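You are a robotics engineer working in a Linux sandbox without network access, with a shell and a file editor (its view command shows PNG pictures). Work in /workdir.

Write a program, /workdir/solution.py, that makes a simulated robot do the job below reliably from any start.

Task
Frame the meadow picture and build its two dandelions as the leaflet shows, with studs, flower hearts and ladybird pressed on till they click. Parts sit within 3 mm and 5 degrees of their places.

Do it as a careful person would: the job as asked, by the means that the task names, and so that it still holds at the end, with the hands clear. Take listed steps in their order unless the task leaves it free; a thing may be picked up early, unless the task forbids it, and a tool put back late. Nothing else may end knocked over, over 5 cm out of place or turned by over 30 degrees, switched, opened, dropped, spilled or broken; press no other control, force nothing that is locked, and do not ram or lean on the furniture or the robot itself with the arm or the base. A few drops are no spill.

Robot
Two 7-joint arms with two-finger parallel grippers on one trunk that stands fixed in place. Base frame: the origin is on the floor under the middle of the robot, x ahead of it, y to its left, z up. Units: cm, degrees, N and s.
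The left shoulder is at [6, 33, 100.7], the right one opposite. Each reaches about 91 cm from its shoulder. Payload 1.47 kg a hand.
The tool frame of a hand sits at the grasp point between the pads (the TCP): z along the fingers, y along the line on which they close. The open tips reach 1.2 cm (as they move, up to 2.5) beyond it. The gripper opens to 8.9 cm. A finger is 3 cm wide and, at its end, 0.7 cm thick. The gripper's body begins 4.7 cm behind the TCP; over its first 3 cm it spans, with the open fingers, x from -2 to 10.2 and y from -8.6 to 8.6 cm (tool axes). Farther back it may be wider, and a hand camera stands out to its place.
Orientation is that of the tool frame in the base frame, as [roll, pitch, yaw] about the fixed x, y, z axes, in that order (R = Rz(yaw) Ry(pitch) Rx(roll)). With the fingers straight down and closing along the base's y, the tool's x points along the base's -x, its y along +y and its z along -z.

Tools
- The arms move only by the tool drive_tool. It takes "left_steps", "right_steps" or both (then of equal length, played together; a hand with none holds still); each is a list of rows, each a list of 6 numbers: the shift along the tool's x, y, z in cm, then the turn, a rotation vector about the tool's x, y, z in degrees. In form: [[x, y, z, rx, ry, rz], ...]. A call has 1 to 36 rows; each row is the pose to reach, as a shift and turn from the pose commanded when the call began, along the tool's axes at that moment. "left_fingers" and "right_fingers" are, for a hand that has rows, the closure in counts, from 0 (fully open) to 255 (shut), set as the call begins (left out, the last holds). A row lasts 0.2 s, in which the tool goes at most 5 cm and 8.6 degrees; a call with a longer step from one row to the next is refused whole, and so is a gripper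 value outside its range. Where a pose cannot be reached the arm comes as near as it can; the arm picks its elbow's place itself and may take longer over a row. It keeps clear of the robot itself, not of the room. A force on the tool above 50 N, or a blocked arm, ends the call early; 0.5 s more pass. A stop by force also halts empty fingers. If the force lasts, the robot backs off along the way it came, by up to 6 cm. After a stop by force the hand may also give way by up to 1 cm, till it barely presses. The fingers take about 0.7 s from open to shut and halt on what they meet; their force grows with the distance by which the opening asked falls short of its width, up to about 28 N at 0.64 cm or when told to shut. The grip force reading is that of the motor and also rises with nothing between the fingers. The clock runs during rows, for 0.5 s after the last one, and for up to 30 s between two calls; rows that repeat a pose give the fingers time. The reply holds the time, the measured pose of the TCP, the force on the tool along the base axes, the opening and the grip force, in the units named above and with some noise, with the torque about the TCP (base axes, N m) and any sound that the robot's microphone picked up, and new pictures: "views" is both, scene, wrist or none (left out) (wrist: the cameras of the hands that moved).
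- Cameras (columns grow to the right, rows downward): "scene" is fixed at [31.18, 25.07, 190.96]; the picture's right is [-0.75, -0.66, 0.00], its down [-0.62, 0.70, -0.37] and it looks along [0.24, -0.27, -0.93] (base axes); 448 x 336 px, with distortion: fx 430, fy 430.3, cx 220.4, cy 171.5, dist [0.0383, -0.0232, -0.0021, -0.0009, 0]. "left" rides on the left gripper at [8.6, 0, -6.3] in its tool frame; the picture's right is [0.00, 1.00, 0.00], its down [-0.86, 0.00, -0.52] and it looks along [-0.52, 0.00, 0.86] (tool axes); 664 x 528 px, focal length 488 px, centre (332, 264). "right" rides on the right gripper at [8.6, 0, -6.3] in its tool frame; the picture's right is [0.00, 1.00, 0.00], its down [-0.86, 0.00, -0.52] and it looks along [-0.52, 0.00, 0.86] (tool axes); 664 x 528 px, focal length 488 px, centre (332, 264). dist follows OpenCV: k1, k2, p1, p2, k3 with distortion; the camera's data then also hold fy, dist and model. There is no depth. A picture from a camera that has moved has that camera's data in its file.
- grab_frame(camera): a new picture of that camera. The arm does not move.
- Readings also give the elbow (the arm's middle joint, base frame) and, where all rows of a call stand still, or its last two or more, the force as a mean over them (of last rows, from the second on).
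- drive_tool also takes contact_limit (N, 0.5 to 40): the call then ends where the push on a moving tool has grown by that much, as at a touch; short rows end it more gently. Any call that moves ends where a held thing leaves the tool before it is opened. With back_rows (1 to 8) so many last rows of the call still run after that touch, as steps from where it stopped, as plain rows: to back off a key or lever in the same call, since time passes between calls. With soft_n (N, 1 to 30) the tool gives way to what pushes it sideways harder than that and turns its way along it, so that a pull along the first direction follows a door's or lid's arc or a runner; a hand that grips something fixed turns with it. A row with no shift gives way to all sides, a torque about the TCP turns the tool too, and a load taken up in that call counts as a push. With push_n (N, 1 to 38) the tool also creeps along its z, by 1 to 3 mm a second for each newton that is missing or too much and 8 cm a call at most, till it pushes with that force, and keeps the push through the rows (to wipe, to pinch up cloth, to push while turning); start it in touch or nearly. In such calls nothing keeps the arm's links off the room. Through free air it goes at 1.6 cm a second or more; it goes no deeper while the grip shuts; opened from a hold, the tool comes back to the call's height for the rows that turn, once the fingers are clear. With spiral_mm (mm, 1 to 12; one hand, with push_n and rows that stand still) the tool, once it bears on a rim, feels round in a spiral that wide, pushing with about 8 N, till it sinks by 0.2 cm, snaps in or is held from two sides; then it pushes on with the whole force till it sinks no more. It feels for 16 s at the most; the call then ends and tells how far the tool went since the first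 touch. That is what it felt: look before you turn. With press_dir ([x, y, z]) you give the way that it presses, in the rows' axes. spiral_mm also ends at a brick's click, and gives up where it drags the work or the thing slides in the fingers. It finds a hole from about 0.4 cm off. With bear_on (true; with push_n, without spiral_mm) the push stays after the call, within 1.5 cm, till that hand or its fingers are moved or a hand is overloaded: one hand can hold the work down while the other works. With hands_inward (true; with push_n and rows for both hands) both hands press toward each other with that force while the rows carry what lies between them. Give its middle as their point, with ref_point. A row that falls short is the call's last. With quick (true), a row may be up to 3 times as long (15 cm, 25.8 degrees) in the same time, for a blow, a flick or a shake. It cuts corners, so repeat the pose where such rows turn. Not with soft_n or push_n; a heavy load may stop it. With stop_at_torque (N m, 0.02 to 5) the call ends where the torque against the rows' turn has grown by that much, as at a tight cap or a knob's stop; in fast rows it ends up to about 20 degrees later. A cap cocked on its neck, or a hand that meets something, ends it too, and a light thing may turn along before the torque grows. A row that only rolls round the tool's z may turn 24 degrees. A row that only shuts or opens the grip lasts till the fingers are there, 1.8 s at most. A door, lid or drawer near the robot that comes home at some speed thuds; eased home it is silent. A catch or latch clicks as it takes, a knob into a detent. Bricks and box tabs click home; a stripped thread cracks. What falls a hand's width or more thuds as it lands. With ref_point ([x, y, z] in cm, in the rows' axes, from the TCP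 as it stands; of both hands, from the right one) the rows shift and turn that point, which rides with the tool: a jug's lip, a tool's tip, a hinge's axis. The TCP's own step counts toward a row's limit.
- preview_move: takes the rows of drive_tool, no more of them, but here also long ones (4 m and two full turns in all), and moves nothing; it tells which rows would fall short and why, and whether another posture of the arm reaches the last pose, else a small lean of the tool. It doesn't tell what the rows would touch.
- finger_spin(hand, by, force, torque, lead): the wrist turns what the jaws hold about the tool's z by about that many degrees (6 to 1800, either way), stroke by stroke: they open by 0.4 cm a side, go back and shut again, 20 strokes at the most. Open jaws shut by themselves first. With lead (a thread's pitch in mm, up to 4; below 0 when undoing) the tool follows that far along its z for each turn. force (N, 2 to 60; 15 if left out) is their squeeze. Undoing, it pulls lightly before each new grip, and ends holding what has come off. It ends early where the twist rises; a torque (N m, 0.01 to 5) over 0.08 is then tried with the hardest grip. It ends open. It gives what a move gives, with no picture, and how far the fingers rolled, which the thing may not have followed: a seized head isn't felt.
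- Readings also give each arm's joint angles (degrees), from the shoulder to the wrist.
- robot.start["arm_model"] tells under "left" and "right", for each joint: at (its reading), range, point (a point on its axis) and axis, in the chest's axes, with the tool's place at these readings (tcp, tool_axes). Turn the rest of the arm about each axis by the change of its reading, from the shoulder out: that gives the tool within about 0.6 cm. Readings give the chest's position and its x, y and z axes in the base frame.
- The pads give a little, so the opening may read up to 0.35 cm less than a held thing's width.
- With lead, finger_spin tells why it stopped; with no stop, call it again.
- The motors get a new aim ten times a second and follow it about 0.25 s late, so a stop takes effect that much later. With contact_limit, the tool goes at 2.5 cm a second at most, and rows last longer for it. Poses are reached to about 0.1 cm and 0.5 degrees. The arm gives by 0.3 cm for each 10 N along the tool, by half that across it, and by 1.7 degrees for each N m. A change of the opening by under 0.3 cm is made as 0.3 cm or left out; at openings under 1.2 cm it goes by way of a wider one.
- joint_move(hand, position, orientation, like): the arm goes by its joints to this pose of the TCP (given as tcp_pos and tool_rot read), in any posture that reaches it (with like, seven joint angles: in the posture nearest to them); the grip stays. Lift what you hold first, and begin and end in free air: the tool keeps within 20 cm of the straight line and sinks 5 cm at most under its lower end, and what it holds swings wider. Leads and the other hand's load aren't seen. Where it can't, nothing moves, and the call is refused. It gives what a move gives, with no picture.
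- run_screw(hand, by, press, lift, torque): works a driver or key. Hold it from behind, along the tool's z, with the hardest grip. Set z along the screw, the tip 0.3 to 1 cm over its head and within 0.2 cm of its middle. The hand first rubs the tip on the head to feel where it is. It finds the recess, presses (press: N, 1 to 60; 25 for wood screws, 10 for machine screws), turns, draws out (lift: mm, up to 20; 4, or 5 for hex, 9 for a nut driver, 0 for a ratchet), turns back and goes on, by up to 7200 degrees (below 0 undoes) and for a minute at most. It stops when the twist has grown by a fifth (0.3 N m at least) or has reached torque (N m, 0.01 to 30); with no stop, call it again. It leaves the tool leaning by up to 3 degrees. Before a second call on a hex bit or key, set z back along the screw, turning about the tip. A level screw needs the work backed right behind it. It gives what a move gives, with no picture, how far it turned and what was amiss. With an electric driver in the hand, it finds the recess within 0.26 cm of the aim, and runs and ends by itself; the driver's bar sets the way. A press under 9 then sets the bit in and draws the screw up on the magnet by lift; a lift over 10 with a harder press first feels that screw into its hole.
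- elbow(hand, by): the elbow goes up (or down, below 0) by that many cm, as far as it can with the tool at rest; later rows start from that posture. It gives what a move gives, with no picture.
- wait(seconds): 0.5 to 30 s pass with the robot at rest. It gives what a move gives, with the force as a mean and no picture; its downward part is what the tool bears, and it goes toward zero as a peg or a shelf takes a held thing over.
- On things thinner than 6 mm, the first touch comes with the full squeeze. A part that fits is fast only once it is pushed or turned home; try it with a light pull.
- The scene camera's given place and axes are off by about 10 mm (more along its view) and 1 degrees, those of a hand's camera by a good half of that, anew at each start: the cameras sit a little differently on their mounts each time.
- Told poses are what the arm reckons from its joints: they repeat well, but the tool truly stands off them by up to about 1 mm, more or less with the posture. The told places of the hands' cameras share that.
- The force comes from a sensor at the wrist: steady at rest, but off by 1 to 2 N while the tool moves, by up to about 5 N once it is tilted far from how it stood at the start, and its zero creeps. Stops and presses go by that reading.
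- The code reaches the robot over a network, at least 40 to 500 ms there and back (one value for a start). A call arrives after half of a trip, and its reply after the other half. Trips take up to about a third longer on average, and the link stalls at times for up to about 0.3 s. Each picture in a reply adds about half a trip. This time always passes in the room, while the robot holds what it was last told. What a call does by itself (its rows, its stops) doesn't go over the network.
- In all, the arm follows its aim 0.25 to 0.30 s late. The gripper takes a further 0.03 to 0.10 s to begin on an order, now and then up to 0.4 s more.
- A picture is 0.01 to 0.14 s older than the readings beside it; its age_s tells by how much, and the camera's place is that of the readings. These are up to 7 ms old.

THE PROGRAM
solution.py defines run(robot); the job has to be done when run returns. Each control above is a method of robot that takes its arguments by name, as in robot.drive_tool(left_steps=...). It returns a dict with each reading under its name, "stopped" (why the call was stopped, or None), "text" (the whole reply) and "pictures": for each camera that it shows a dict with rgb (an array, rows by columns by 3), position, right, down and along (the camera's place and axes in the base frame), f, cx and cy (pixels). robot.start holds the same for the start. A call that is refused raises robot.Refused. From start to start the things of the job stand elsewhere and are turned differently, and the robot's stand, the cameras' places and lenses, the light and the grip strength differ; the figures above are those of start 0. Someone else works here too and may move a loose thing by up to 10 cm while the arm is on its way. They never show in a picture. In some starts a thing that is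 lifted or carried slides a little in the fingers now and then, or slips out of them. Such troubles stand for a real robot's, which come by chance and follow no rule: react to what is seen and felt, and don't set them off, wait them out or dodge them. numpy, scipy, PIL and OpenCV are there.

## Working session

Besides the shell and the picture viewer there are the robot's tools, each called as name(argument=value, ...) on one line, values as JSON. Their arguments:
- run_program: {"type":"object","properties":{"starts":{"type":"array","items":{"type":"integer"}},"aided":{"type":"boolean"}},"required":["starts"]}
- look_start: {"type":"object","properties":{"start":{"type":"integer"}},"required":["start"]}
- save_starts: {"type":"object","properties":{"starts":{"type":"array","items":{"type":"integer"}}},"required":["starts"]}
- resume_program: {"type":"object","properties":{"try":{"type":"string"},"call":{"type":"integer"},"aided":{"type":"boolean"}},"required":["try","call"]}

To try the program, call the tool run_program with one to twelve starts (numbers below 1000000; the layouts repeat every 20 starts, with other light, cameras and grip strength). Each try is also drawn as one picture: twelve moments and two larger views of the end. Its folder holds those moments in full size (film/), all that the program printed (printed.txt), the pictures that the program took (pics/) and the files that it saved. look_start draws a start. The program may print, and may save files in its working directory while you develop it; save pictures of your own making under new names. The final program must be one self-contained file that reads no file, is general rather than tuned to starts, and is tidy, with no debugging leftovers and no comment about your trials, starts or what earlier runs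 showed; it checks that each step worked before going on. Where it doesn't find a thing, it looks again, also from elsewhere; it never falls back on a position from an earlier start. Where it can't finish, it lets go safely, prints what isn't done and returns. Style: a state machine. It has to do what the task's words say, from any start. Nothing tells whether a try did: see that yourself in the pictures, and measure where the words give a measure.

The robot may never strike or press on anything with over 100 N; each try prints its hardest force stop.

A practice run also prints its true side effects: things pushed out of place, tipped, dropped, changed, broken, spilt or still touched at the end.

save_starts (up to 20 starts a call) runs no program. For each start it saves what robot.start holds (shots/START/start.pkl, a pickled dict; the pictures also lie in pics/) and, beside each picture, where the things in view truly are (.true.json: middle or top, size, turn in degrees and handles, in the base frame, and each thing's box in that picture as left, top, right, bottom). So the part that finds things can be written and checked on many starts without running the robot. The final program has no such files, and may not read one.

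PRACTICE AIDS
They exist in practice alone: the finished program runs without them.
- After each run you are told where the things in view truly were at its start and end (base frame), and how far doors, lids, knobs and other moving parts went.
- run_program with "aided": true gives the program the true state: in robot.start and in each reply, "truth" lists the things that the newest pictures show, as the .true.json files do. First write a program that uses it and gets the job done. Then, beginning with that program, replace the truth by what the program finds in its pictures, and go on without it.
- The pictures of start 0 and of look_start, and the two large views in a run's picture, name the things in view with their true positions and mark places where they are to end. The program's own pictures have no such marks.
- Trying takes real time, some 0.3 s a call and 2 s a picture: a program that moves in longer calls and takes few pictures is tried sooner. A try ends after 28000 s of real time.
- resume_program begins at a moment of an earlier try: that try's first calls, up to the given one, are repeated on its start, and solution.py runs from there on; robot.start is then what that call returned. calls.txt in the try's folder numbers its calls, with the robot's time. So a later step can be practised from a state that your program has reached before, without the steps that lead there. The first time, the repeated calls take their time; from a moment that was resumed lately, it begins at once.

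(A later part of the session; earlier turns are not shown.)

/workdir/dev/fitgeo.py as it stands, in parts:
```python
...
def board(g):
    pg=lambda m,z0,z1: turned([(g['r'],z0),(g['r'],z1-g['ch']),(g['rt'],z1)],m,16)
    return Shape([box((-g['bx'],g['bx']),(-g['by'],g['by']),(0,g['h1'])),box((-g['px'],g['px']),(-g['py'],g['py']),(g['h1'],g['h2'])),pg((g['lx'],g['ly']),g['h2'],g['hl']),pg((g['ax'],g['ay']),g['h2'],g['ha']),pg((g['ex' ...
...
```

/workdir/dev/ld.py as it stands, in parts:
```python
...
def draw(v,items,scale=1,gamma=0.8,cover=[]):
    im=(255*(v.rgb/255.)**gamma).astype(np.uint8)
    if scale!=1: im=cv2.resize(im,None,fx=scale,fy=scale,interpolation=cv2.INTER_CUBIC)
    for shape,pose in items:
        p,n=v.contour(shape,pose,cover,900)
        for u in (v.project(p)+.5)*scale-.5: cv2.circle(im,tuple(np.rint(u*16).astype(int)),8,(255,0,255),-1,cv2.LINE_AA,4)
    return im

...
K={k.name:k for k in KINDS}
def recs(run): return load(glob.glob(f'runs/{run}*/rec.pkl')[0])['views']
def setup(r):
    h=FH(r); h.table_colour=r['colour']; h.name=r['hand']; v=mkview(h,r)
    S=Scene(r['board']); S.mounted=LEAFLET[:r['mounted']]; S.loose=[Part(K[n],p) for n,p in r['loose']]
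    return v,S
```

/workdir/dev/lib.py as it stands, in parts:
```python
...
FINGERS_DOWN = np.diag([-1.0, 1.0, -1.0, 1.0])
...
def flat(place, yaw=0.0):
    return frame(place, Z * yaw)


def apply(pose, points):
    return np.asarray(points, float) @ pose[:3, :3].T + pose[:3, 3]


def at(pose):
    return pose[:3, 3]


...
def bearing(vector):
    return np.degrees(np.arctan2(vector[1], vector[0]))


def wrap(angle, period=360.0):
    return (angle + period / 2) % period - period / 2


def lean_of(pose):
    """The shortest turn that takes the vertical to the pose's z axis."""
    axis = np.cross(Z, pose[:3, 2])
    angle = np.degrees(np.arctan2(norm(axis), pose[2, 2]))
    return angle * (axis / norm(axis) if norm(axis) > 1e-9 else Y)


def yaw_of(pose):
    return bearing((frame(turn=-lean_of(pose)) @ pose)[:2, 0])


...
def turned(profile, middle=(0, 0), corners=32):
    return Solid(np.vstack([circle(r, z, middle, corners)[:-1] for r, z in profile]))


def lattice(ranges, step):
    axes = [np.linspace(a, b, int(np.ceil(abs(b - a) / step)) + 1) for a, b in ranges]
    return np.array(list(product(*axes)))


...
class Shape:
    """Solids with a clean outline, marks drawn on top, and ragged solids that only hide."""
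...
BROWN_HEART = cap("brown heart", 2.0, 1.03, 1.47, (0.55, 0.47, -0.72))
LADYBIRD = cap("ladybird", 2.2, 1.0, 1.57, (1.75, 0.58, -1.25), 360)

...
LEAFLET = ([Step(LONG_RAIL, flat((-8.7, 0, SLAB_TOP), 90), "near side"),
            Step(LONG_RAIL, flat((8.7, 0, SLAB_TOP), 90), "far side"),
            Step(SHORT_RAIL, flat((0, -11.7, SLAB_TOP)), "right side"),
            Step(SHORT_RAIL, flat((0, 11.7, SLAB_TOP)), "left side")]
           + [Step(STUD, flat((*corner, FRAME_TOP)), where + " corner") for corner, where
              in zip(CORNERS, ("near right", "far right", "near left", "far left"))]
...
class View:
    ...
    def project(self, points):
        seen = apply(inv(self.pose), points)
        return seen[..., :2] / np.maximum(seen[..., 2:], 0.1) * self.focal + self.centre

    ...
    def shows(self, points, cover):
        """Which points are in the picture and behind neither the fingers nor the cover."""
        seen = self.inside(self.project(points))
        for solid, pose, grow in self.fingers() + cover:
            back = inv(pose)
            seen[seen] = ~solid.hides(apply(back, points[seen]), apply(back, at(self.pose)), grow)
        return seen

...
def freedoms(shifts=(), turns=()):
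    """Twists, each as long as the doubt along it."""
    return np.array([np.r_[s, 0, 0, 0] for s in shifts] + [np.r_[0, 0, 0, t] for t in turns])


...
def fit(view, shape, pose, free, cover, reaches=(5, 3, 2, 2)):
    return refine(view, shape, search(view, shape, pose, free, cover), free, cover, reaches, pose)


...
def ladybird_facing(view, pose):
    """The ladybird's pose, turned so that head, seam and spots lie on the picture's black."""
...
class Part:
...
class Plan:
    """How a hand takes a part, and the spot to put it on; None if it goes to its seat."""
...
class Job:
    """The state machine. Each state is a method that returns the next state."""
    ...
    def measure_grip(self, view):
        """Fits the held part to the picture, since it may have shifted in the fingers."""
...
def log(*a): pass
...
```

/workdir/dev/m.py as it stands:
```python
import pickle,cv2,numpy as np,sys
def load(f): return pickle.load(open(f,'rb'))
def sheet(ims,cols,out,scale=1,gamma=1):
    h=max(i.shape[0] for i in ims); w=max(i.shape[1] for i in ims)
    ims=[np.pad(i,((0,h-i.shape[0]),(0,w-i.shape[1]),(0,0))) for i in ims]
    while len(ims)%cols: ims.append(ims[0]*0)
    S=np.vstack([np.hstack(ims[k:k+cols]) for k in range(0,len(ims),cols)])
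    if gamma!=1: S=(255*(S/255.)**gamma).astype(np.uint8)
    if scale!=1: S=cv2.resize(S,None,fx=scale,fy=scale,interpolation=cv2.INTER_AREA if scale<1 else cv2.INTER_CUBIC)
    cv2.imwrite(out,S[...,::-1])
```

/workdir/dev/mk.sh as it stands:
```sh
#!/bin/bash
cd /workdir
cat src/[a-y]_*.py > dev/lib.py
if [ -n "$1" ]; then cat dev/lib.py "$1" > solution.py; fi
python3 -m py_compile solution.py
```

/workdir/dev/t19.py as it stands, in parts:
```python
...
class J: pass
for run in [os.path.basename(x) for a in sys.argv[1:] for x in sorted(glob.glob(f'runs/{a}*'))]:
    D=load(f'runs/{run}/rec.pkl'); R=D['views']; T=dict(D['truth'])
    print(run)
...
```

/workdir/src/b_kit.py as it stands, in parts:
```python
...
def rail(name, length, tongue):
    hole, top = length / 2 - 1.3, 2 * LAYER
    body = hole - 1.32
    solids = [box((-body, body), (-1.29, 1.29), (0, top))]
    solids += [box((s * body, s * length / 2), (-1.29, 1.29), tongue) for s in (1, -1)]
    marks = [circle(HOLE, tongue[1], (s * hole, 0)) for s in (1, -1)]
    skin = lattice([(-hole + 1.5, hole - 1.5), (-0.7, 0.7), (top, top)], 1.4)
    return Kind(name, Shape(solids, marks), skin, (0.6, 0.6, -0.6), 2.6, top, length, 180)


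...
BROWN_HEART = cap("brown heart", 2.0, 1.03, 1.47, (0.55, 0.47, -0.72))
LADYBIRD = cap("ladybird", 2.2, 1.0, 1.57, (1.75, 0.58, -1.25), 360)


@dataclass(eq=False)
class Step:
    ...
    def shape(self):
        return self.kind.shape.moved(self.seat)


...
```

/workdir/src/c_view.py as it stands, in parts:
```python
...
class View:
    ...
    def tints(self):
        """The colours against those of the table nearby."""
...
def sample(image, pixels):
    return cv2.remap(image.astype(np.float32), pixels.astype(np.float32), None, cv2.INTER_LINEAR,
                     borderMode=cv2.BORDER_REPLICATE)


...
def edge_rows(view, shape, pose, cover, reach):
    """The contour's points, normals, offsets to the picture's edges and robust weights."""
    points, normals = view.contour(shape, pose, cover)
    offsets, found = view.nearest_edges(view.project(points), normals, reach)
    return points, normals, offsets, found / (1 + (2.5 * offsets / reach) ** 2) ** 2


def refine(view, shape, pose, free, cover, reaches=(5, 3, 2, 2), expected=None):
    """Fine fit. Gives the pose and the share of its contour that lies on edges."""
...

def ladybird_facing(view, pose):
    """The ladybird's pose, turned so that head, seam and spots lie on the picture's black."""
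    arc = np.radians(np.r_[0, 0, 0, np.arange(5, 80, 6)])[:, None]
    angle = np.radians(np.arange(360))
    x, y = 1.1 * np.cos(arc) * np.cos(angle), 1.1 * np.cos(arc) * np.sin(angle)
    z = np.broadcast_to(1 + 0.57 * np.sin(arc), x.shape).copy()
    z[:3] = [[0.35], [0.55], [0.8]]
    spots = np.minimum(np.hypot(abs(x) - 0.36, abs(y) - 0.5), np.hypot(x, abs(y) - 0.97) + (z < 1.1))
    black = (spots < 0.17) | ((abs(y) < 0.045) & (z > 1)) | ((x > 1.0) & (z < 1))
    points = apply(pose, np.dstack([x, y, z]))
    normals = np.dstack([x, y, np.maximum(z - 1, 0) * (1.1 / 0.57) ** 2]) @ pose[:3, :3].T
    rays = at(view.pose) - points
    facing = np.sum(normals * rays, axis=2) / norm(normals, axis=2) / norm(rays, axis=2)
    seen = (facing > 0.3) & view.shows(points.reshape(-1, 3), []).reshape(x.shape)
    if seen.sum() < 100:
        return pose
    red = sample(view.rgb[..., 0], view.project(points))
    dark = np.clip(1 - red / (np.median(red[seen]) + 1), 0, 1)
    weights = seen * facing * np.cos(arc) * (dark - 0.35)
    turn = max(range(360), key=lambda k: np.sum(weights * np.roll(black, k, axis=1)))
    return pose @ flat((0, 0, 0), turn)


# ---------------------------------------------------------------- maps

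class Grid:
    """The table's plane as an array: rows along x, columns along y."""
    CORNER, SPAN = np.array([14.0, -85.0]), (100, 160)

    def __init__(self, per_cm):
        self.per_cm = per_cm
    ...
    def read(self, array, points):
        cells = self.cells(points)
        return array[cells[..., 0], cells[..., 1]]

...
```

View /workdir/v/s1.png

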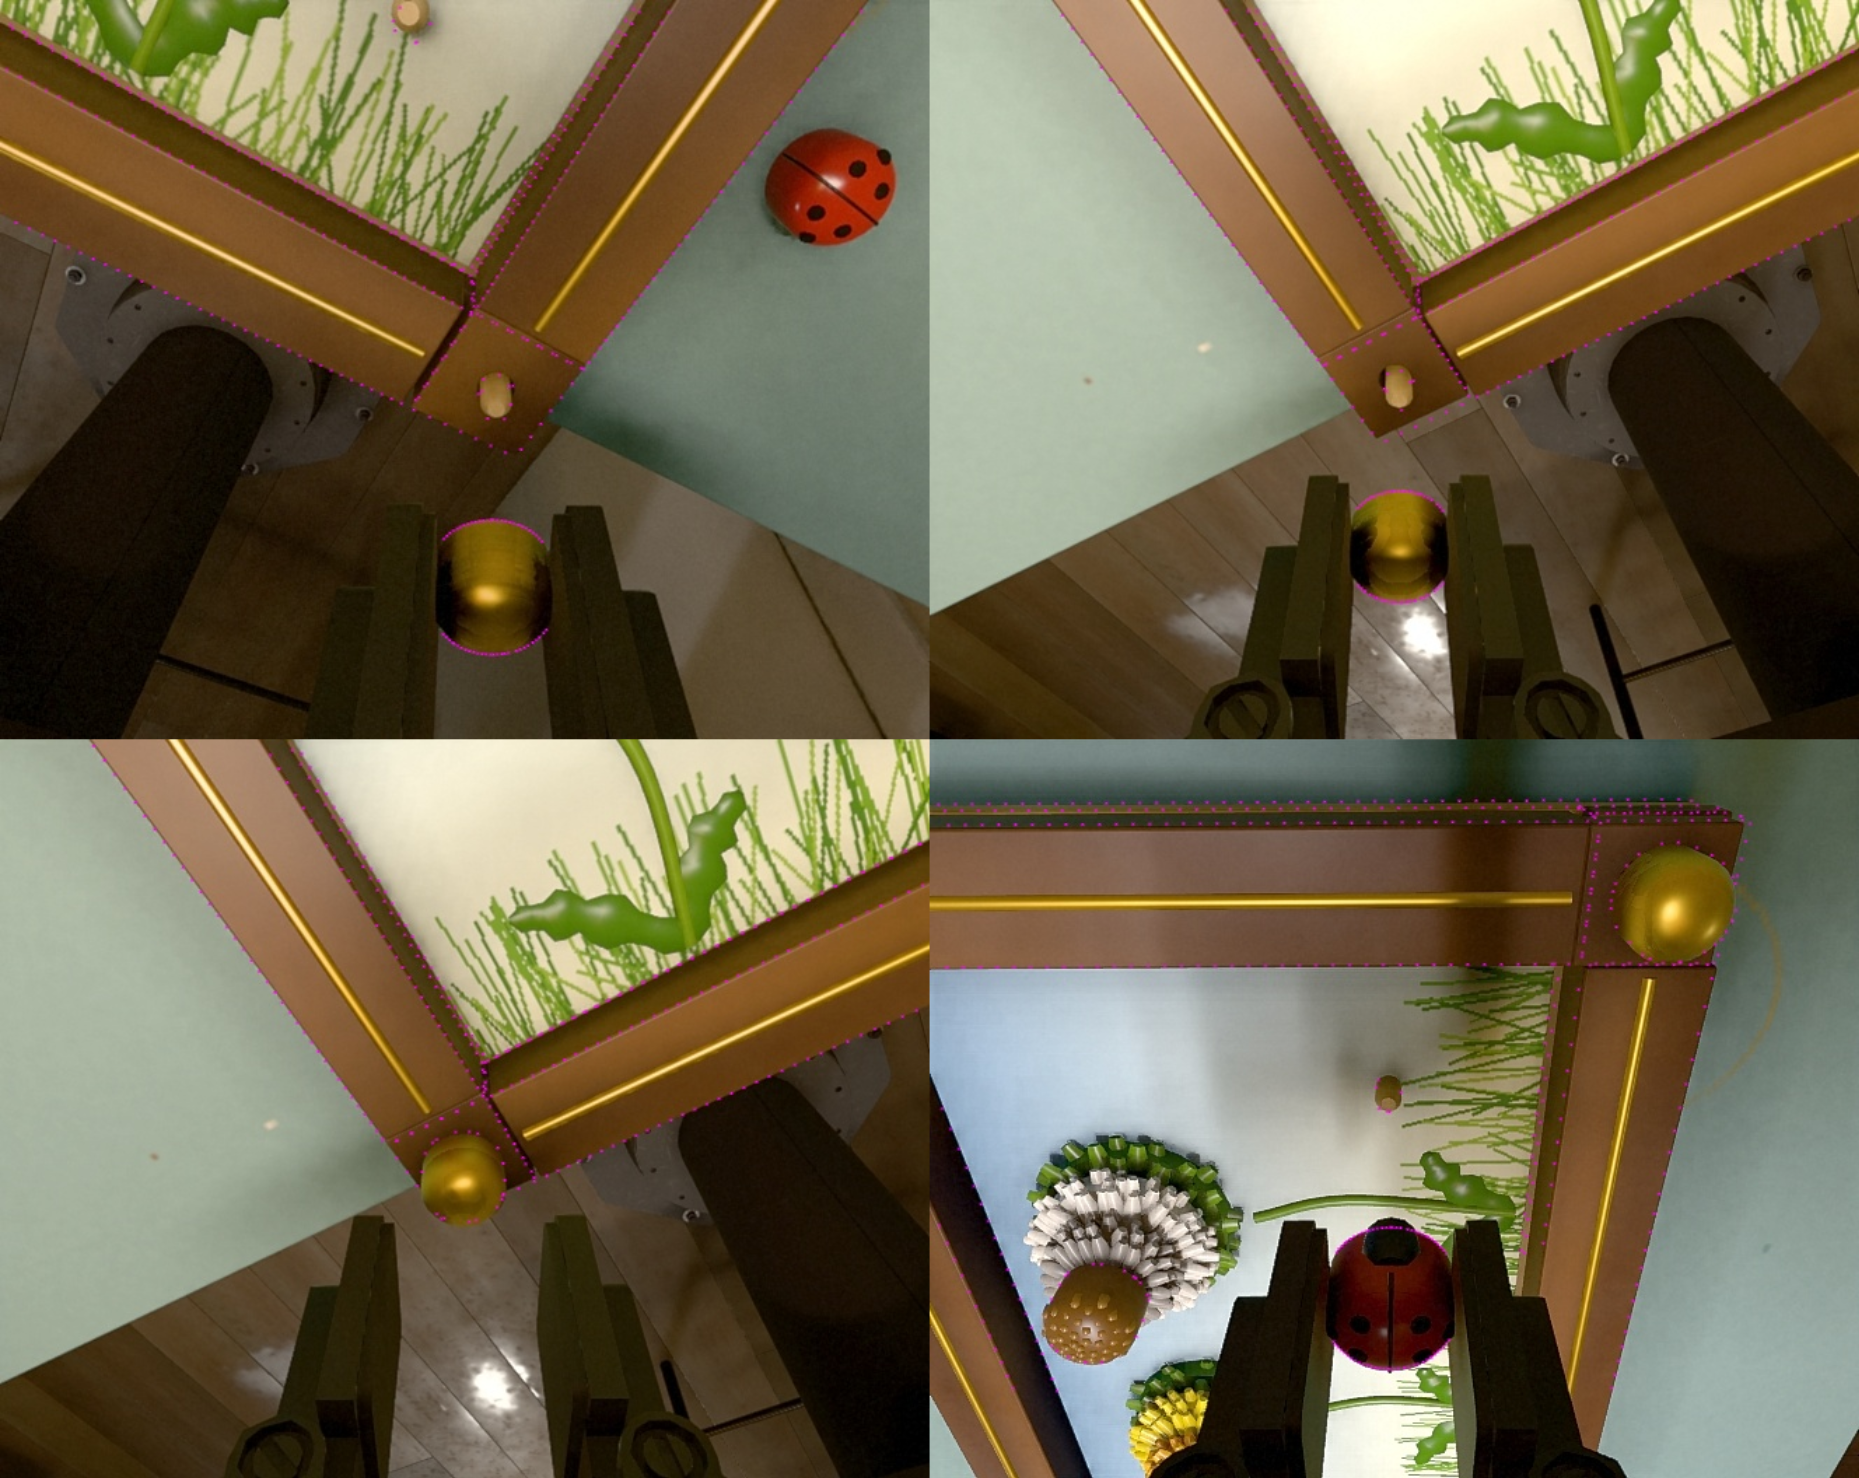

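```bash
cd /workdir && cat > dev/t20.py <<'E'
# ladybird heading on all views against the truth
from ld import *
import os
def things(t): return t['things'] if isinstance(t,dict) else t
crops=[]
for run in [os.path.basename(x) for a in sys.argv[1:] for x in sorted(glob.glob(f'runs/{a}*'))]:
    D=load(f'runs/{run}/rec.pkl'); R=D['views']; T=dict(D.get('truth',[]))
    errs={r['hand']:r['err'] for r in R}; col={r['hand']:r['colour'] for r in R}
    for k,r in enumerate(R):
        if r['board'] is None or k not in T: continue
        t=[t for t in things(T[k]) if t['name'].startswith('ladyb')]
        r=dict(r,err=errs[r['hand']],colour=col[r['hand']]); v,S=setup(r)
        held=r['kind']=='ladybird' and r['state']=='mount'
        if held: p0=v.tool@r['grip']
        elif r['kind']=='ladybird' and r['state']=='check': p0=S.board@LEAFLET[-1].seat
        elif t: p0=flat(np.array(t[0]['centre'])-Z*.8)
        else: continue
        if v.shows(apply(p0,LADYBIRD.skin),[]).mean()<.7: continue
        p,sup=fit(v,LADYBIRD.shape,p0,freedoms([X/4,Y/4]),[])
        if sup<.5: continue
        q=ladybird_facing(v,p); look=bearing(at(v.pose)-at(p)); el=np.degrees(np.arcsin((at(v.pose)-at(p))[2]/norm(at(v.pose)-at(p))))
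        tr=t[0]['yaw'] if t else np.nan
        print(run,k,r['state'],'d %.0f el %.0f'%(norm(at(v.pose)-at(p)),el),'yaw %.0f true %.0f err %.0f'%(yaw_of(q),tr,wrap(yaw_of(q)-tr)),'head to cam %.0f'%wrap(tr-look),'prior %.0f'%yaw_of(p0))
        if norm(at(v.pose)-at(p))<25:
            u=v.project(apply(p,Z*.8)); s=2.2*488/norm(at(v.pose)-at(p)); c=cv2.resize(cv2.getRectSubPix(v.rgb,(int(2*s*.8),)*2,tuple(u)),(220,220),interpolation=cv2.INTER_CUBIC)
            c=(255*(c/255.)**.7).astype(np.uint8); cv2.putText(c,f'{run[-1]} {k} {wrap(yaw_of(q)-tr):.0f}',(3,15),0,.5,(255,255,0),1); crops.append(c)
sheet(crops,8,'v/s1.png')
E
python3 dev/t20.py 022 021
```

```text
022_start1 95 mount d 12 el 46 yaw 88 true nan err nan head to cam nan prior -91
022_start1 96 mount d 12 el 48 yaw -90 true nan err nan head to cam nan prior -90
022_start1 97 check d 16 el 61 yaw -90 true nan err nan head to cam nan prior -90
022_start2 79 mount d 14 el 53 yaw 89 true nan err nan head to cam nan prior -90
022_start4 2 calibrate d 43 el 48 yaw 86 true -93 err 179 head to cam 177 prior 0
022_start4 7 calibrate d 42 el 72 yaw 87 true -93 err -180 head to cam 136 prior 0
022_start4 15 calibrate d 54 el 34 yaw 85 true -93 err 178 head to cam -158 prior 0
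022_start4 16 calibrate d 42 el 36 yaw 86 true -93 err 179 head to cam -166 prior 0
022_start4 18 calibrate d 48 el 64 yaw 86 true -93 err 179 head to cam 160 prior 0
022_start4 19 calibrate d 57 el 49 yaw -94 true -93 err -1 head to cam 125 prior 0
022_start4 24 pick d 16 el 68 yaw 87 true -93 err -180 head to cam -68 prior 0
022_start4 27 pick d 18 el 64 yaw 86 true -93 err 179 head to cam -158 prior 0
022_start4 35 mount d 18 el 61 yaw -39 true -93 err 54 head to cam 95 prior 0
022_start4 36 check d 17 el 57 yaw 86 true -93 err 179 head to cam 112 prior 0
022_start4 40 pick d 15 el 71 yaw 87 true -93 err -180 head to cam -81 prior 0
022_start4 41 mount d 17 el 60 yaw 87 true -93 err -180 head to cam 176 prior 0
022_start4 42 check d 17 el 60 yaw 87 true -93 err -180 head to cam -178 prior 0
022_start4 43 pick d 18 el 53 yaw -93 true -93 err -0 head to cam -54 prior 0
022_start4 79 pick d 19 el 60 yaw -93 true -93 err -0 head to cam 3 prior 0
022_start4 80 mount d 14 el 47 yaw -93 true -92 err -1 head to cam -1 prior -92
022_start4 81 check d 18 el 60 yaw -90 true -91 err 1 head to cam -1 prior -91
022_start4 82 slide d 18 el 66 yaw -91 true -91 err 0 head to cam 43 prior 0
022_start4 83 slide d 16 el 70 yaw 91 true -89 err -180 head to cam 66 prior 0
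022_start6 9 calibrate d 44 el 68 yaw 55 true 54 err 1 head to cam -32 prior 0
022_start6 30 pick d 19 el 56 yaw 54 true 54 err 0 head to cam -19 prior 0
022_start6 71 pick d 18 el 60 yaw 54 true 54 err 0 head to cam 1 prior 0
022_start6 73 check d 17 el 59 yaw -89 true nan err nan head to cam nan prior -89
```

View /workdir/v/s1.png

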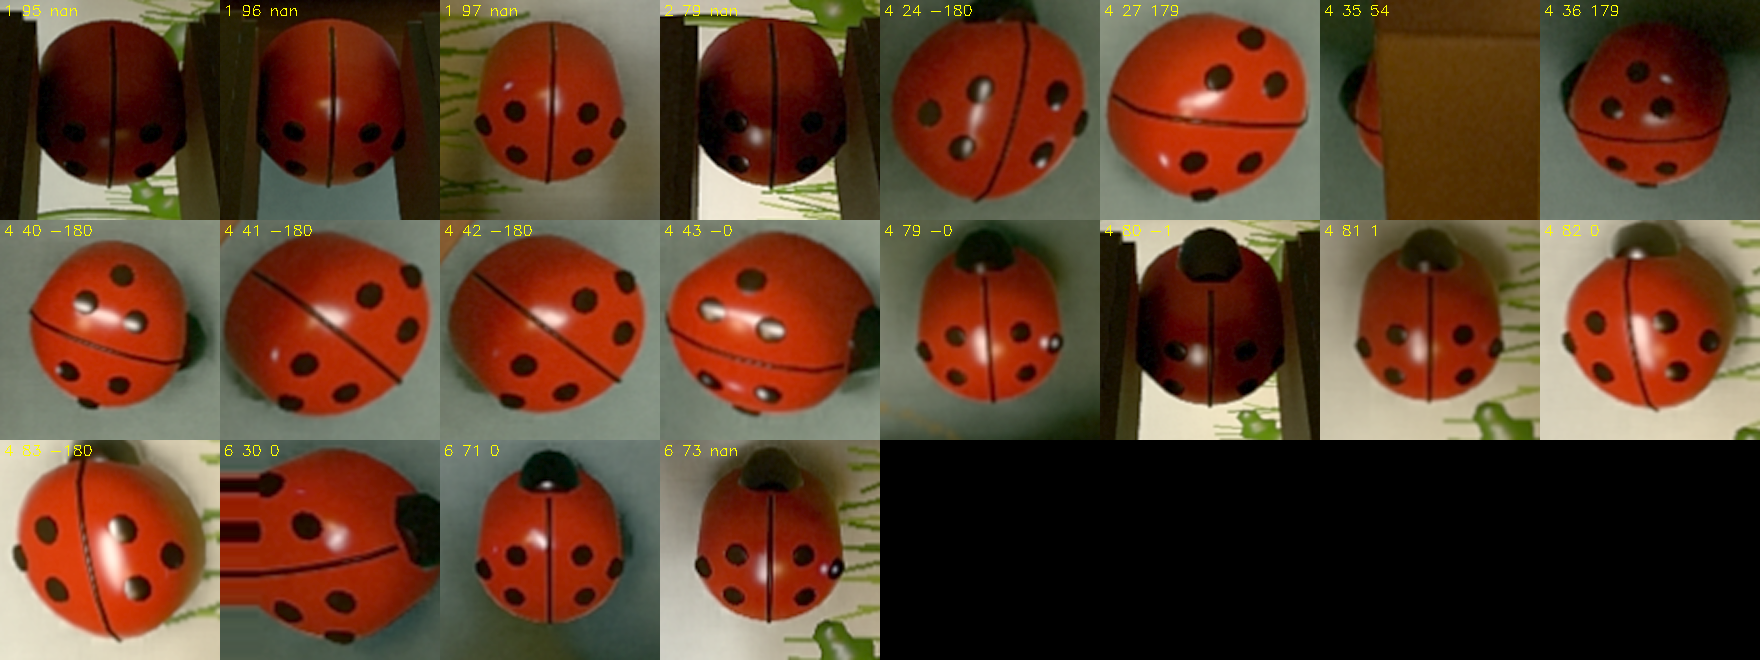

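```bash
cd /workdir && python3 - <<'E'
import re
s=open('src/c_view.py').read()
a=s.index('def ladybird_facing'); b=s.index('# ---------------------------------------------------------------- maps')
s=s[:a]+'''def ladybird_facing(view, pose):
    """The ladybird's pose, turned so that its seam, spots and head lie as in the picture."""
    arc, angle = np.radians(np.arange(5, 80, 6))[:, None], np.radians(np.arange(360))
    x, y = 1.1 * np.cos(arc) * np.cos(angle), 1.1 * np.cos(arc) * np.sin(angle)
    z = np.broadcast_to(1 + 0.57 * np.sin(arc), x.shape)
    spots = np.minimum(np.hypot(abs(x) - 0.36, abs(y) - 0.5), np.hypot(x, abs(y) - 0.97) + (z < 1.1))
    black = (spots < 0.17) | (abs(y) < 0.045)
    points = apply(pose, np.dstack([x, y, z]))
    normals = np.dstack([x, y, (z - 1) * (1.1 / 0.57) ** 2]) @ pose[:3, :3].T
    rays = at(view.pose) - points
    facing = np.sum(normals * rays, axis=2) / norm(normals, axis=2) / norm(rays, axis=2)
    seen = (facing > 0.3) & view.shows(points.reshape(-1, 3), []).reshape(x.shape)
    if seen.sum() < 100:
        return pose
    red = sample(view.rgb[..., 0], view.project(points))
    dark = np.clip(1 - red / (np.median(red[seen]) + 1), 0, 1)
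    weights = seen * facing * np.cos(arc) * (dark - 0.35)
    pose = pose @ flat((0, 0, 0), max(range(-90, 90),
                                      key=lambda k: np.sum(weights * np.roll(black, k, axis=1))))
    eye = apply(inv(pose), at(view.pose))
    if abs(eye[0]) < abs(eye[1]):
        return pose
    near_end = lattice([(1.1 * np.sign(eye[0]),) * 2, (-0.25, 0.25), (0.5, 0.7)], 0.1)
    end, body = (np.median(sample(view.tints[..., 0], view.project(p[None])))
                 for p in (apply(pose, near_end), points[seen]))
    log("head", end, body)
    return pose if (end < 0.55 * body) == (eye[0] > 0) else pose @ flat((0, 0, 0), 180)


'''+s[b:]
open('src/c_view.py','w').write(s)
s=open('src/b_kit.py').read()
s=s.replace('''(1.75, 0.58, -1.25), 360)
''','''(1.75, 0.58, -1.25), 360)
LADYBIRD.shape.ragged.append(turned([(0.45, 0.05), (0.45, 0.85)], (1.0, 0), 12))
''')
open('src/b_kit.py','w').write(s)
E
dev/mk.sh; sed -i 's/^crops=\[\]/crops=[]\nimport lib\nlib.log=lambda *a: print(a[0],np.round(a[1:],2),end=" ")/' dev/t20.py; python3 dev/t20.py 022 021
cat > dev/t21.py <<'E'
# cap shapes: mean edge offsets by contour place, in-hand and stand-off views
from ld import *
import os
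from scipy.optimize import minimize
data={}
for run in [os.path.basename(x) for x in sorted(glob.glob('runs/022*'))]:
    R=recs(run)
    for k,r in enumerate(R):
        if r['kind'] and K[r['kind']].clicks and r['state'] in('mount','pick'):
            v,S=setup(r); kind=K[r['kind']]
            if r['state']=='mount': p0=v.tool@r['grip']
            else: p0=min((p for p in S.loose if p.kind is kind),key=lambda p:norm(at(p.pose)-at(v.tool))).pose
            p,sup=fit(v,kind.shape,p0,freedoms([X/4,Y/4]),[])
            if kind is LADYBIRD: p=ladybird_facing(v,p)
            if sup>.7: data.setdefault(kind,[]).append((v,p))
for kind,D in data.items():
    def mk(q):
        width,wall,height,ch=q
        arc=np.radians(np.arange(0,90,14.5)); dome=zip(width/2*np.cos(arc),wall+(height-wall)*np.sin(arc))
        return Shape([turned([(width/2-ch,0),(width/2,ch),*dome])],[],kind.shape.ragged)
    obs=[]
    for v,p in D:
        p,_=refine(v,kind.shape,p,freedoms([X/4,Y/4]),[],(3,3,2))
        pts,nrm,off,w=edge_rows(v,kind.shape,p,[],3); L=apply(inv(p),pts); c=v.project(apply(p,Z*.7)); out=np.sign(np.sum((v.project(pts)-c)*nrm,1))
        sc=norm(at(v.pose)-at(p))/488
        obs.append([np.average((off*out*sc)[m],weights=w[m]+1e-9) if m.sum()>3 else np.nan for m in (L[:,2]<.1,(L[:,2]>.1)&(L[:,2]<.9),(L[:,2]>.9))]+[sc*488])
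    obs=np.array(obs); print(kind.name,len(obs)); 
    for m in (obs[:,3]<15,obs[:,3]>=15): print('   outward offset cm: foot, wall, dome',np.nanmean(obs[m],0).round(3),np.nanstd(obs[m],0).round(3))
E
python3 dev/t21.py 2>&1 | grep -v Warn
```

```text
head [1.36 1.73] 022_start1 96 mount d 12 el 48 yaw -90 true nan err nan head to cam nan prior -90
head [1.34 1.69] 022_start1 97 check d 16 el 61 yaw -90 true nan err nan head to cam nan prior -90
head [1.51 1.1 ] 022_start2 79 mount d 14 el 53 yaw 90 true nan err nan head to cam nan prior -90
head [1.72 1.69] 022_start4 2 calibrate d 43 el 48 yaw -94 true -93 err -1 head to cam 177 prior 0
head [0.99 1.62] 022_start4 7 calibrate d 42 el 72 yaw -93 true -93 err 0 head to cam 136 prior 0
head [1.76 1.6 ] 022_start4 15 calibrate d 54 el 34 yaw -94 true -93 err -1 head to cam -158 prior 0
head [1.69 1.64] 022_start4 16 calibrate d 42 el 36 yaw -94 true -93 err -1 head to cam -166 prior 0
head [1.51 1.66] 022_start4 18 calibrate d 48 el 64 yaw -94 true -93 err -1 head to cam 160 prior 0
022_start4 19 calibrate d 57 el 49 yaw 86 true -93 err 179 head to cam 125 prior 0
022_start4 24 pick d 16 el 68 yaw 87 true -93 err -180 head to cam -68 prior 0
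head [1.46 1.68] 022_start4 27 pick d 18 el 64 yaw -94 true -93 err -1 head to cam -158 prior 0
head [0.8  0.81] 022_start4 35 mount d 18 el 61 yaw -39 true -93 err 54 head to cam 95 prior 0
022_start4 36 check d 17 el 57 yaw 86 true -93 err 179 head to cam 112 prior 0
022_start4 40 pick d 15 el 71 yaw 87 true -93 err -180 head to cam -81 prior 0
head [1.5  1.71] 022_start4 41 mount d 17 el 60 yaw -93 true -93 err 0 head to cam 176 prior 0
head [1.46 1.7 ] 022_start4 42 check d 17 el 60 yaw -93 true -93 err 0 head to cam -178 prior 0
022_start4 43 pick d 18 el 53 yaw 87 true -93 err -180 head to cam -54 prior 0
head [0.18 1.64] 022_start4 79 pick d 19 el 60 yaw -93 true -93 err 0 head to cam 3 prior 0
head [0.21 1.27] 022_start4 80 mount d 14 el 47 yaw -92 true -92 err 0 head to cam -1 prior -92
head [0.19 1.38] 022_start4 81 check d 18 el 60 yaw -90 true -91 err 1 head to cam -1 prior -91
head [0.16 1.41] 022_start4 82 slide d 18 el 66 yaw -91 true -91 err 0 head to cam 43 prior 0
022_start4 83 slide d 16 el 70 yaw -89 true -89 err 0 head to cam 66 prior 0
head [0.62 1.71] 022_start6 9 calibrate d 44 el 68 yaw 55 true 54 err 1 head to cam -33 prior 0
head [0.13 1.82] 022_start6 30 pick d 19 el 56 yaw 54 true 54 err 0 head to cam -19 prior 0
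head [0.   1.79] 022_start6 71 pick d 18 el 60 yaw 55 true 54 err 1 head to cam 0 prior 0
head [0.23 1.55] 022_start6 73 check d 17 el 59 yaw -89 true nan err nan head to cam nan prior -89
  for m in (obs[:,3]<15,obs[:,3]>=15): print('   outward offset cm: foot, wall, dome',np.nanmean(obs[m],0).round(3),np.nanstd(obs[m],0).round(3))
  var = nanvar(a, axis=axis, dtype=dtype, out=out, ddof=ddof,
stud 43
   outward offset cm: foot, wall, dome [ 0.001    nan  0.004 12.422] [0.002   nan 0.005 0.918]
   outward offset cm: foot, wall, dome [-0.009 -0.009 -0.012 17.684] [0.004 0.005 0.006 0.939]
yellow heart 8
   outward offset cm: foot, wall, dome [ 0.001    nan  0.007 12.931] [0.001   nan 0.004 0.533]
   outward offset cm: foot, wall, dome [-0.008 -0.002 -0.008 18.224] [0.003 0.006 0.006 0.573]
brown heart 8
   outward offset cm: foot, wall, dome [ 0.004    nan  0.012 12.935] [0.001   nan 0.003 0.547]
   outward offset cm: foot, wall, dome [-0.007 -0.009 -0.007 18.227] [0.003 0.003 0.003 0.579]
ladybird 9
   outward offset cm: foot, wall, dome [ 0.019    nan  0.009 13.238] [0.014   nan 0.005 0.869]
   outward offset cm: foot, wall, dome [ 0.004 -0.007  0.006 18.439] [0.004 0.006 0.003 0.821]
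```

```bash
cd /workdir && cat > dev/t22.py <<'E'
from ld import *
import os
class J: pass
crops=[]
for run in [os.path.basename(x) for x in sorted(glob.glob('runs/022*'))]:
    R=recs(run)
    for k,r in enumerate(R):
        if r['kind'] and K[r['kind']].is_rail and r['state']=='mount':
            v,S=setup(r); kind=K[r['kind']]
            j=J(); j.plan=Plan(None,Part(kind,None),None,r['grip'],0); Job.measure_grip(j,v); p=v.tool@j.plan.grip
            H=Shape([],kind.shape.marks); q,s=fit(v,H,p,freedoms([X*.1,Y*.1]),[])
            pts,nrm,off,w=edge_rows(v,H,q,[],3); m=min((apply(q,m[:-1].mean(0)) for m in H.marks),key=lambda a:norm(a-at(v.tool))); out=np.sign(np.sum((v.project(pts)-v.project(m))*nrm,1))
            print(run,k,kind.name,'hole shift',(p[:3,:3].T@(at(q)-at(p))).round(3),'%.2f'%s,'radius',(np.average(off*out,weights=w)*norm(at(v.pose)-m)/488).round(3),'pitch %.0f'%norm(lean_of(v.tool@FINGERS_DOWN)),'along',at(inv(p)@v.tool)[0].round(1))
            im=draw(v,[(kind.shape,p)],3,.6); u=v.project(m)*3; crops.append(cv2.getRectSubPix(im,(300,440),(u[0],u[1]+40)))
sheet(crops[:18],6,'v/s1.png')
E
python3 dev/t22.py
```

```text
022_start0 22 long rail hole shift [-0.055  0.049 -0.   ] 0.45 radius 0.003 pitch 0 along -5.2
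022_start0 28 long rail hole shift [-0.039  0.    -0.   ] 1.00 radius -0.003 pitch 0 along -5.2
022_start0 31 short rail hole shift [-0.034  0.002 -0.001] 0.69 radius 0.002 pitch 0 along -2.3
022_start0 34 short rail hole shift [-0.046 -0.021 -0.   ] 0.51 radius 0.002 pitch 0 along -2.3
022_start1 22 long rail hole shift [-0.053 -0.043 -0.   ] 0.53 radius 0.003 pitch 0 along -5.2
022_start1 48 long rail hole shift [-0.053 -0.001 -0.   ] 1.00 radius -0.002 pitch 0 along -5.3
022_start1 51 short rail hole shift [-0.004  0.002  0.   ] 0.66 radius 0.002 pitch 0 along -2.2
022_start1 54 short rail hole shift [-0.059 -0.036  0.001] 0.37 radius 0.003 pitch 0 along -2.2
022_start2 24 long rail hole shift [-0.038  0.043 -0.001] 0.55 radius 0.004 pitch 0 along -5.2
022_start2 30 long rail hole shift [-0.012  0.024 -0.   ] 0.78 radius 0.007 pitch 0 along -5.2
022_start2 33 short rail hole shift [0.011 0.007 0.   ] 0.90 radius 0.007 pitch 14 along -2.4
022_start2 34 short rail hole shift [ 0.012  0.016 -0.   ] 0.84 radius 0.007 pitch 13 along -2.3
022_start2 37 short rail hole shift [-0.051 -0.024  0.   ] 0.59 radius 0.004 pitch 14 along -2.4
022_start4 25 long rail hole shift [-0.002  0.013 -0.   ] 0.60 radius 0.0 pitch 0 along -5.2
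022_start4 32 long rail hole shift [-0.003  0.002 -0.   ] 0.71 radius 0.003 pitch 0 along -5.3
022_start4 35 short rail hole shift [-0.051 -0.001 -0.001] 0.48 radius 0.0 pitch 0 along -2.2
022_start4 38 short rail hole shift [-0.005 -0.035 -0.   ] 0.75 radius 0.004 pitch 7 along -2.0
022_start5 22 long rail hole shift [-0.041  0.053 -0.001] 0.55 radius 0.002 pitch 0 along -5.2
022_start5 28 long rail hole shift [-0.016 -0.002  0.   ] 1.00 radius -0.003 pitch 0 along -5.2
022_start5 31 short rail hole shift [-0.042  0.    -0.   ] 0.48 radius 0.0 pitch 0 along -2.3
022_start5 32 short rail hole shift [-0.042  0.007 -0.   ] 0.46 radius 0.002 pitch 1 along -2.3
022_start5 33 short rail hole shift [-0.043  0.005 -0.   ] 0.47 radius 0.001 pitch 1 along -2.3
022_start5 36 short rail hole shift [-0.053 -0.044  0.   ] 0.63 radius 0.001 pitch 0 along -2.3
022_start6 22 long rail hole shift [-0.036  0.046 -0.   ] 0.46 radius 0.002 pitch 0 along -5.2
022_start6 25 long rail hole shift [ 0.001  0.003 -0.   ] 0.90 radius 0.001 pitch 0 along -5.3
022_start6 28 short rail hole shift [-0.046  0.001 -0.   ] 0.38 radius 0.002 pitch 0 along -2.2
022_start6 31 short rail hole shift [-0.041 -0.037 -0.001] 0.65 radius 0.002 pitch 0 along -2.2
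```

View /workdir/v/s1.png

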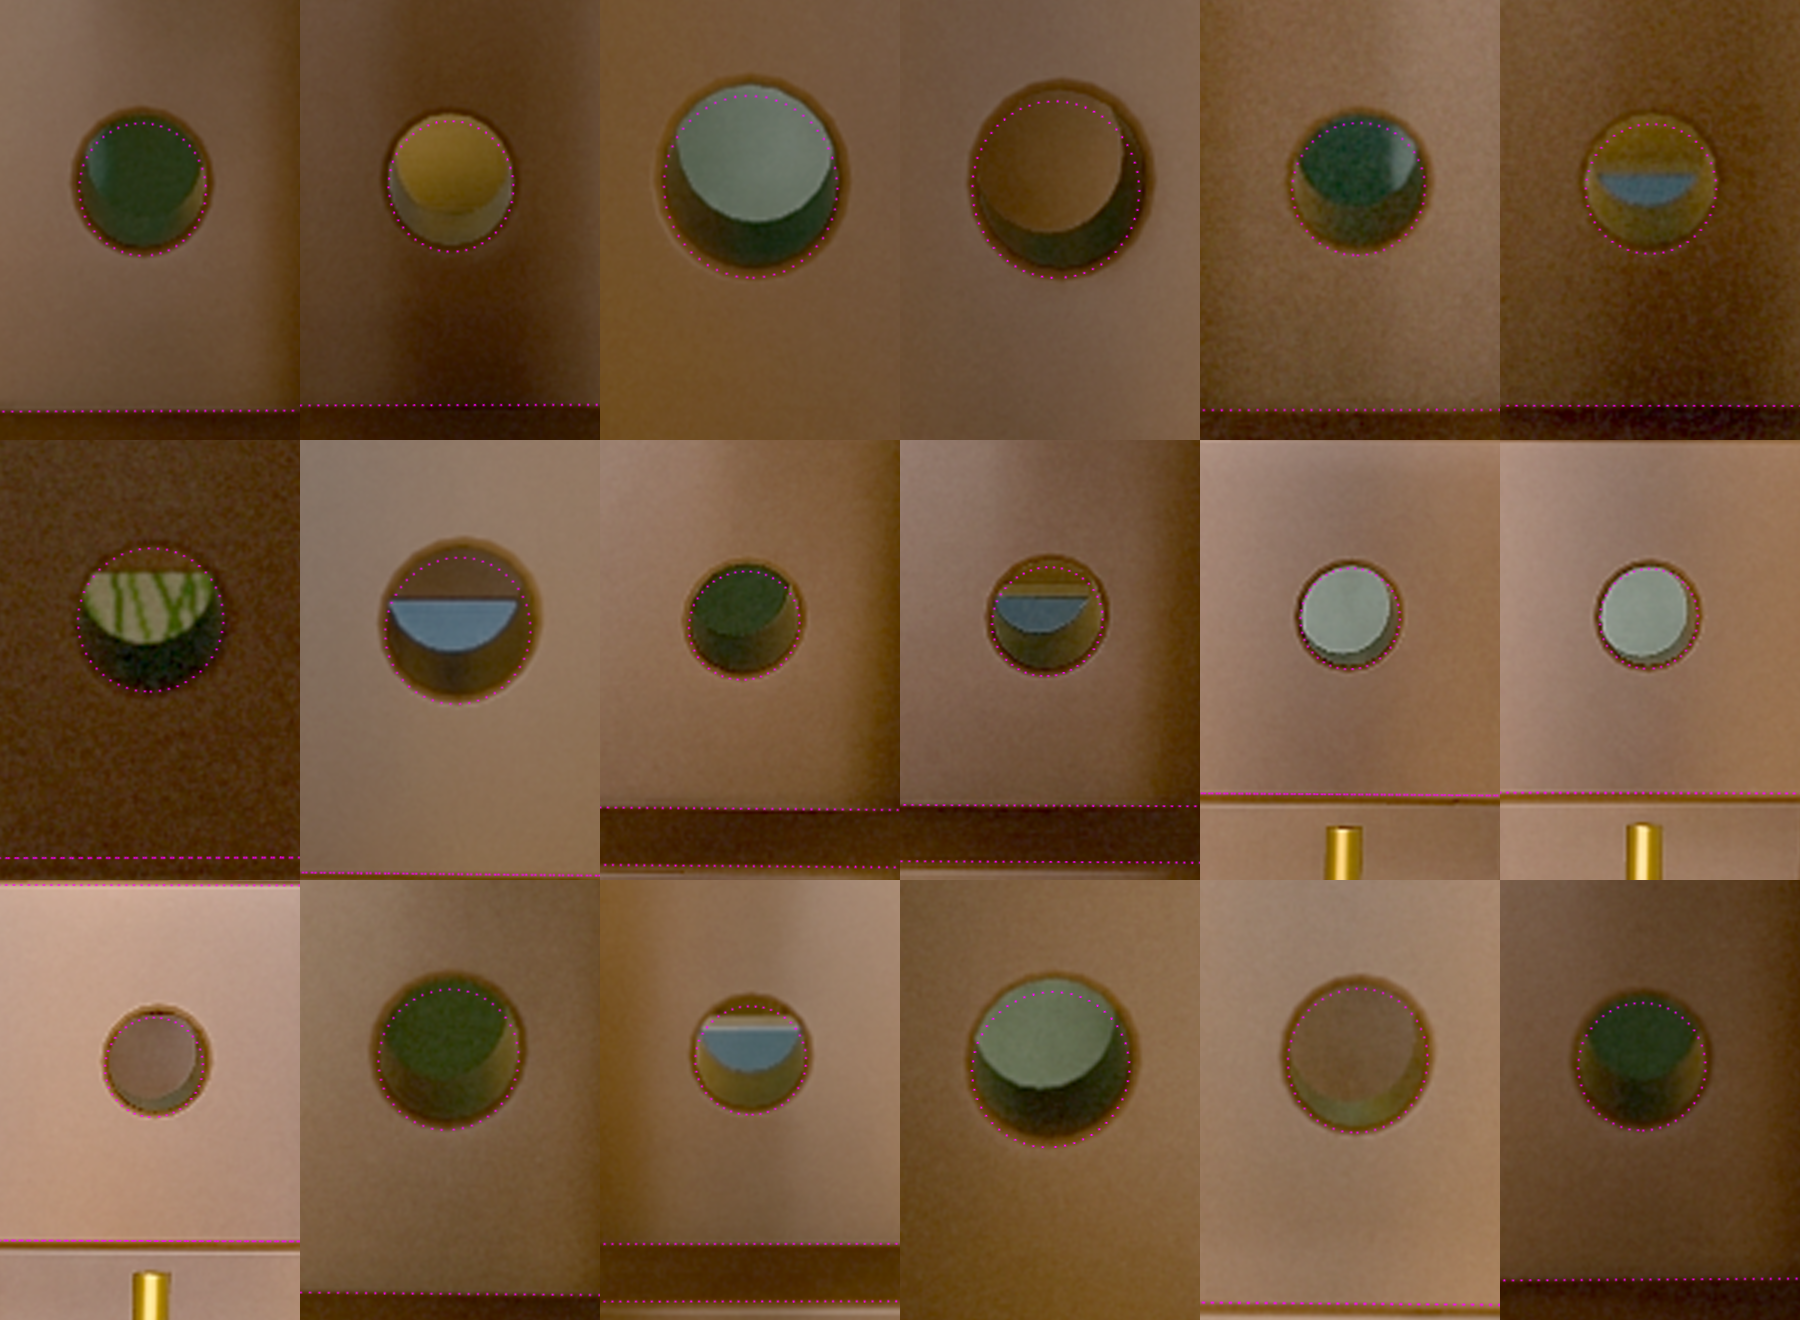

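```bash
cd /workdir && sed -i 's/body = hole - 1.32/body = hole - 1.35/; s/marks = \[circle(HOLE, tongue\[1\]/marks = [circle(0.405, tongue[1]/' src/b_kit.py && dev/mk.sh && python3 dev/t22.py | cut -c1-100
```

```text
022_start0 22 long rail hole shift [-0.009  0.    -0.   ] 1.00 radius 0.008 pitch 0 along -5.2
022_start0 28 long rail hole shift [ 0.008 -0.031 -0.   ] 0.79 radius -0.01 pitch 0 along -5.2
022_start0 31 short rail hole shift [0.006 0.002 0.   ] 0.81 radius -0.002 pitch 0 along -2.3
022_start0 34 short rail hole shift [-0.033  0.013  0.   ] 0.63 radius 0.004 pitch 0 along -2.2
022_start1 22 long rail hole shift [-0.039  0.003 -0.001] 1.00 radius 0.002 pitch 0 along -5.2
022_start1 48 long rail hole shift [-0.034 -0.028 -0.   ] 0.87 radius -0.008 pitch 0 along -5.3
022_start1 51 short rail hole shift [-0.007  0.011  0.   ] 0.82 radius 0.001 pitch 0 along -2.2
022_start1 54 short rail hole shift [-0.04  -0.002  0.001] 1.00 radius 0.009 pitch 0 along -2.2
022_start2 24 long rail hole shift [-0.017  0.002 -0.   ] 0.99 radius -0.003 pitch 0 along -5.2
022_start2 30 long rail hole shift [-0.016  0.001 -0.   ] 1.00 radius 0.007 pitch 0 along -5.2
022_start2 33 short rail hole shift [ 0.001 -0.011  0.   ] 0.95 radius 0.003 pitch 14 along -2.3
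022_start2 34 short rail hole shift [-0.002 -0.001  0.   ] 1.00 radius 0.006 pitch 13 along -2.3
022_start2 37 short rail hole shift [-0.005  0.001 -0.   ] 1.00 radius -0.0 pitch 14 along -2.4
022_start4 25 long rail hole shift [-0.05 -0.   -0.  ] 1.00 radius 0.007 pitch 0 along -5.2
022_start4 32 long rail hole shift [-0.033  0.002 -0.   ] 1.00 radius 0.003 pitch 0 along -5.3
022_start4 35 short rail hole shift [-0.028  0.005 -0.   ] 1.00 radius 0.005 pitch 0 along -2.2
022_start4 38 short rail hole shift [-0.011 -0.    -0.   ] 1.00 radius 0.003 pitch 7 along -2.0
022_start5 22 long rail hole shift [ 0. -0.  0.] 1.00 radius 0.003 pitch 0 along -5.2
022_start5 28 long rail hole shift [-0.015  0.025  0.   ] 0.90 radius -0.008 pitch 0 along -5.2
022_start5 31 short rail hole shift [-0.011 -0.005 -0.   ] 1.00 radius 0.004 pitch 0 along -2.3
022_start5 32 short rail hole shift [-0.015 -0.003 -0.   ] 1.00 radius 0.004 pitch 1 along -2.3
022_start5 33 short rail hole shift [-0.014 -0.002 -0.   ] 1.00 radius 0.004 pitch 1 along -2.3
022_start5 36 short rail hole shift [-0.014  0.002 -0.   ] 0.97 radius 0.003 pitch 0 along -2.3
022_start6 22 long rail hole shift [-0.01  -0.001 -0.   ] 1.00 radius 0.002 pitch 0 along -5.2
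022_start6 25 long rail hole shift [-0.002  0.001 -0.   ] 0.79 radius -0.003 pitch 0 along -5.3
022_start6 28 short rail hole shift [-0.066 -0.006 -0.   ] 1.00 radius 0.004 pitch 0 along -2.2
022_start6 31 short rail hole shift [-0.018  0.001 -0.   ] 1.00 radius 0.003 pitch 0 along -2.2
```

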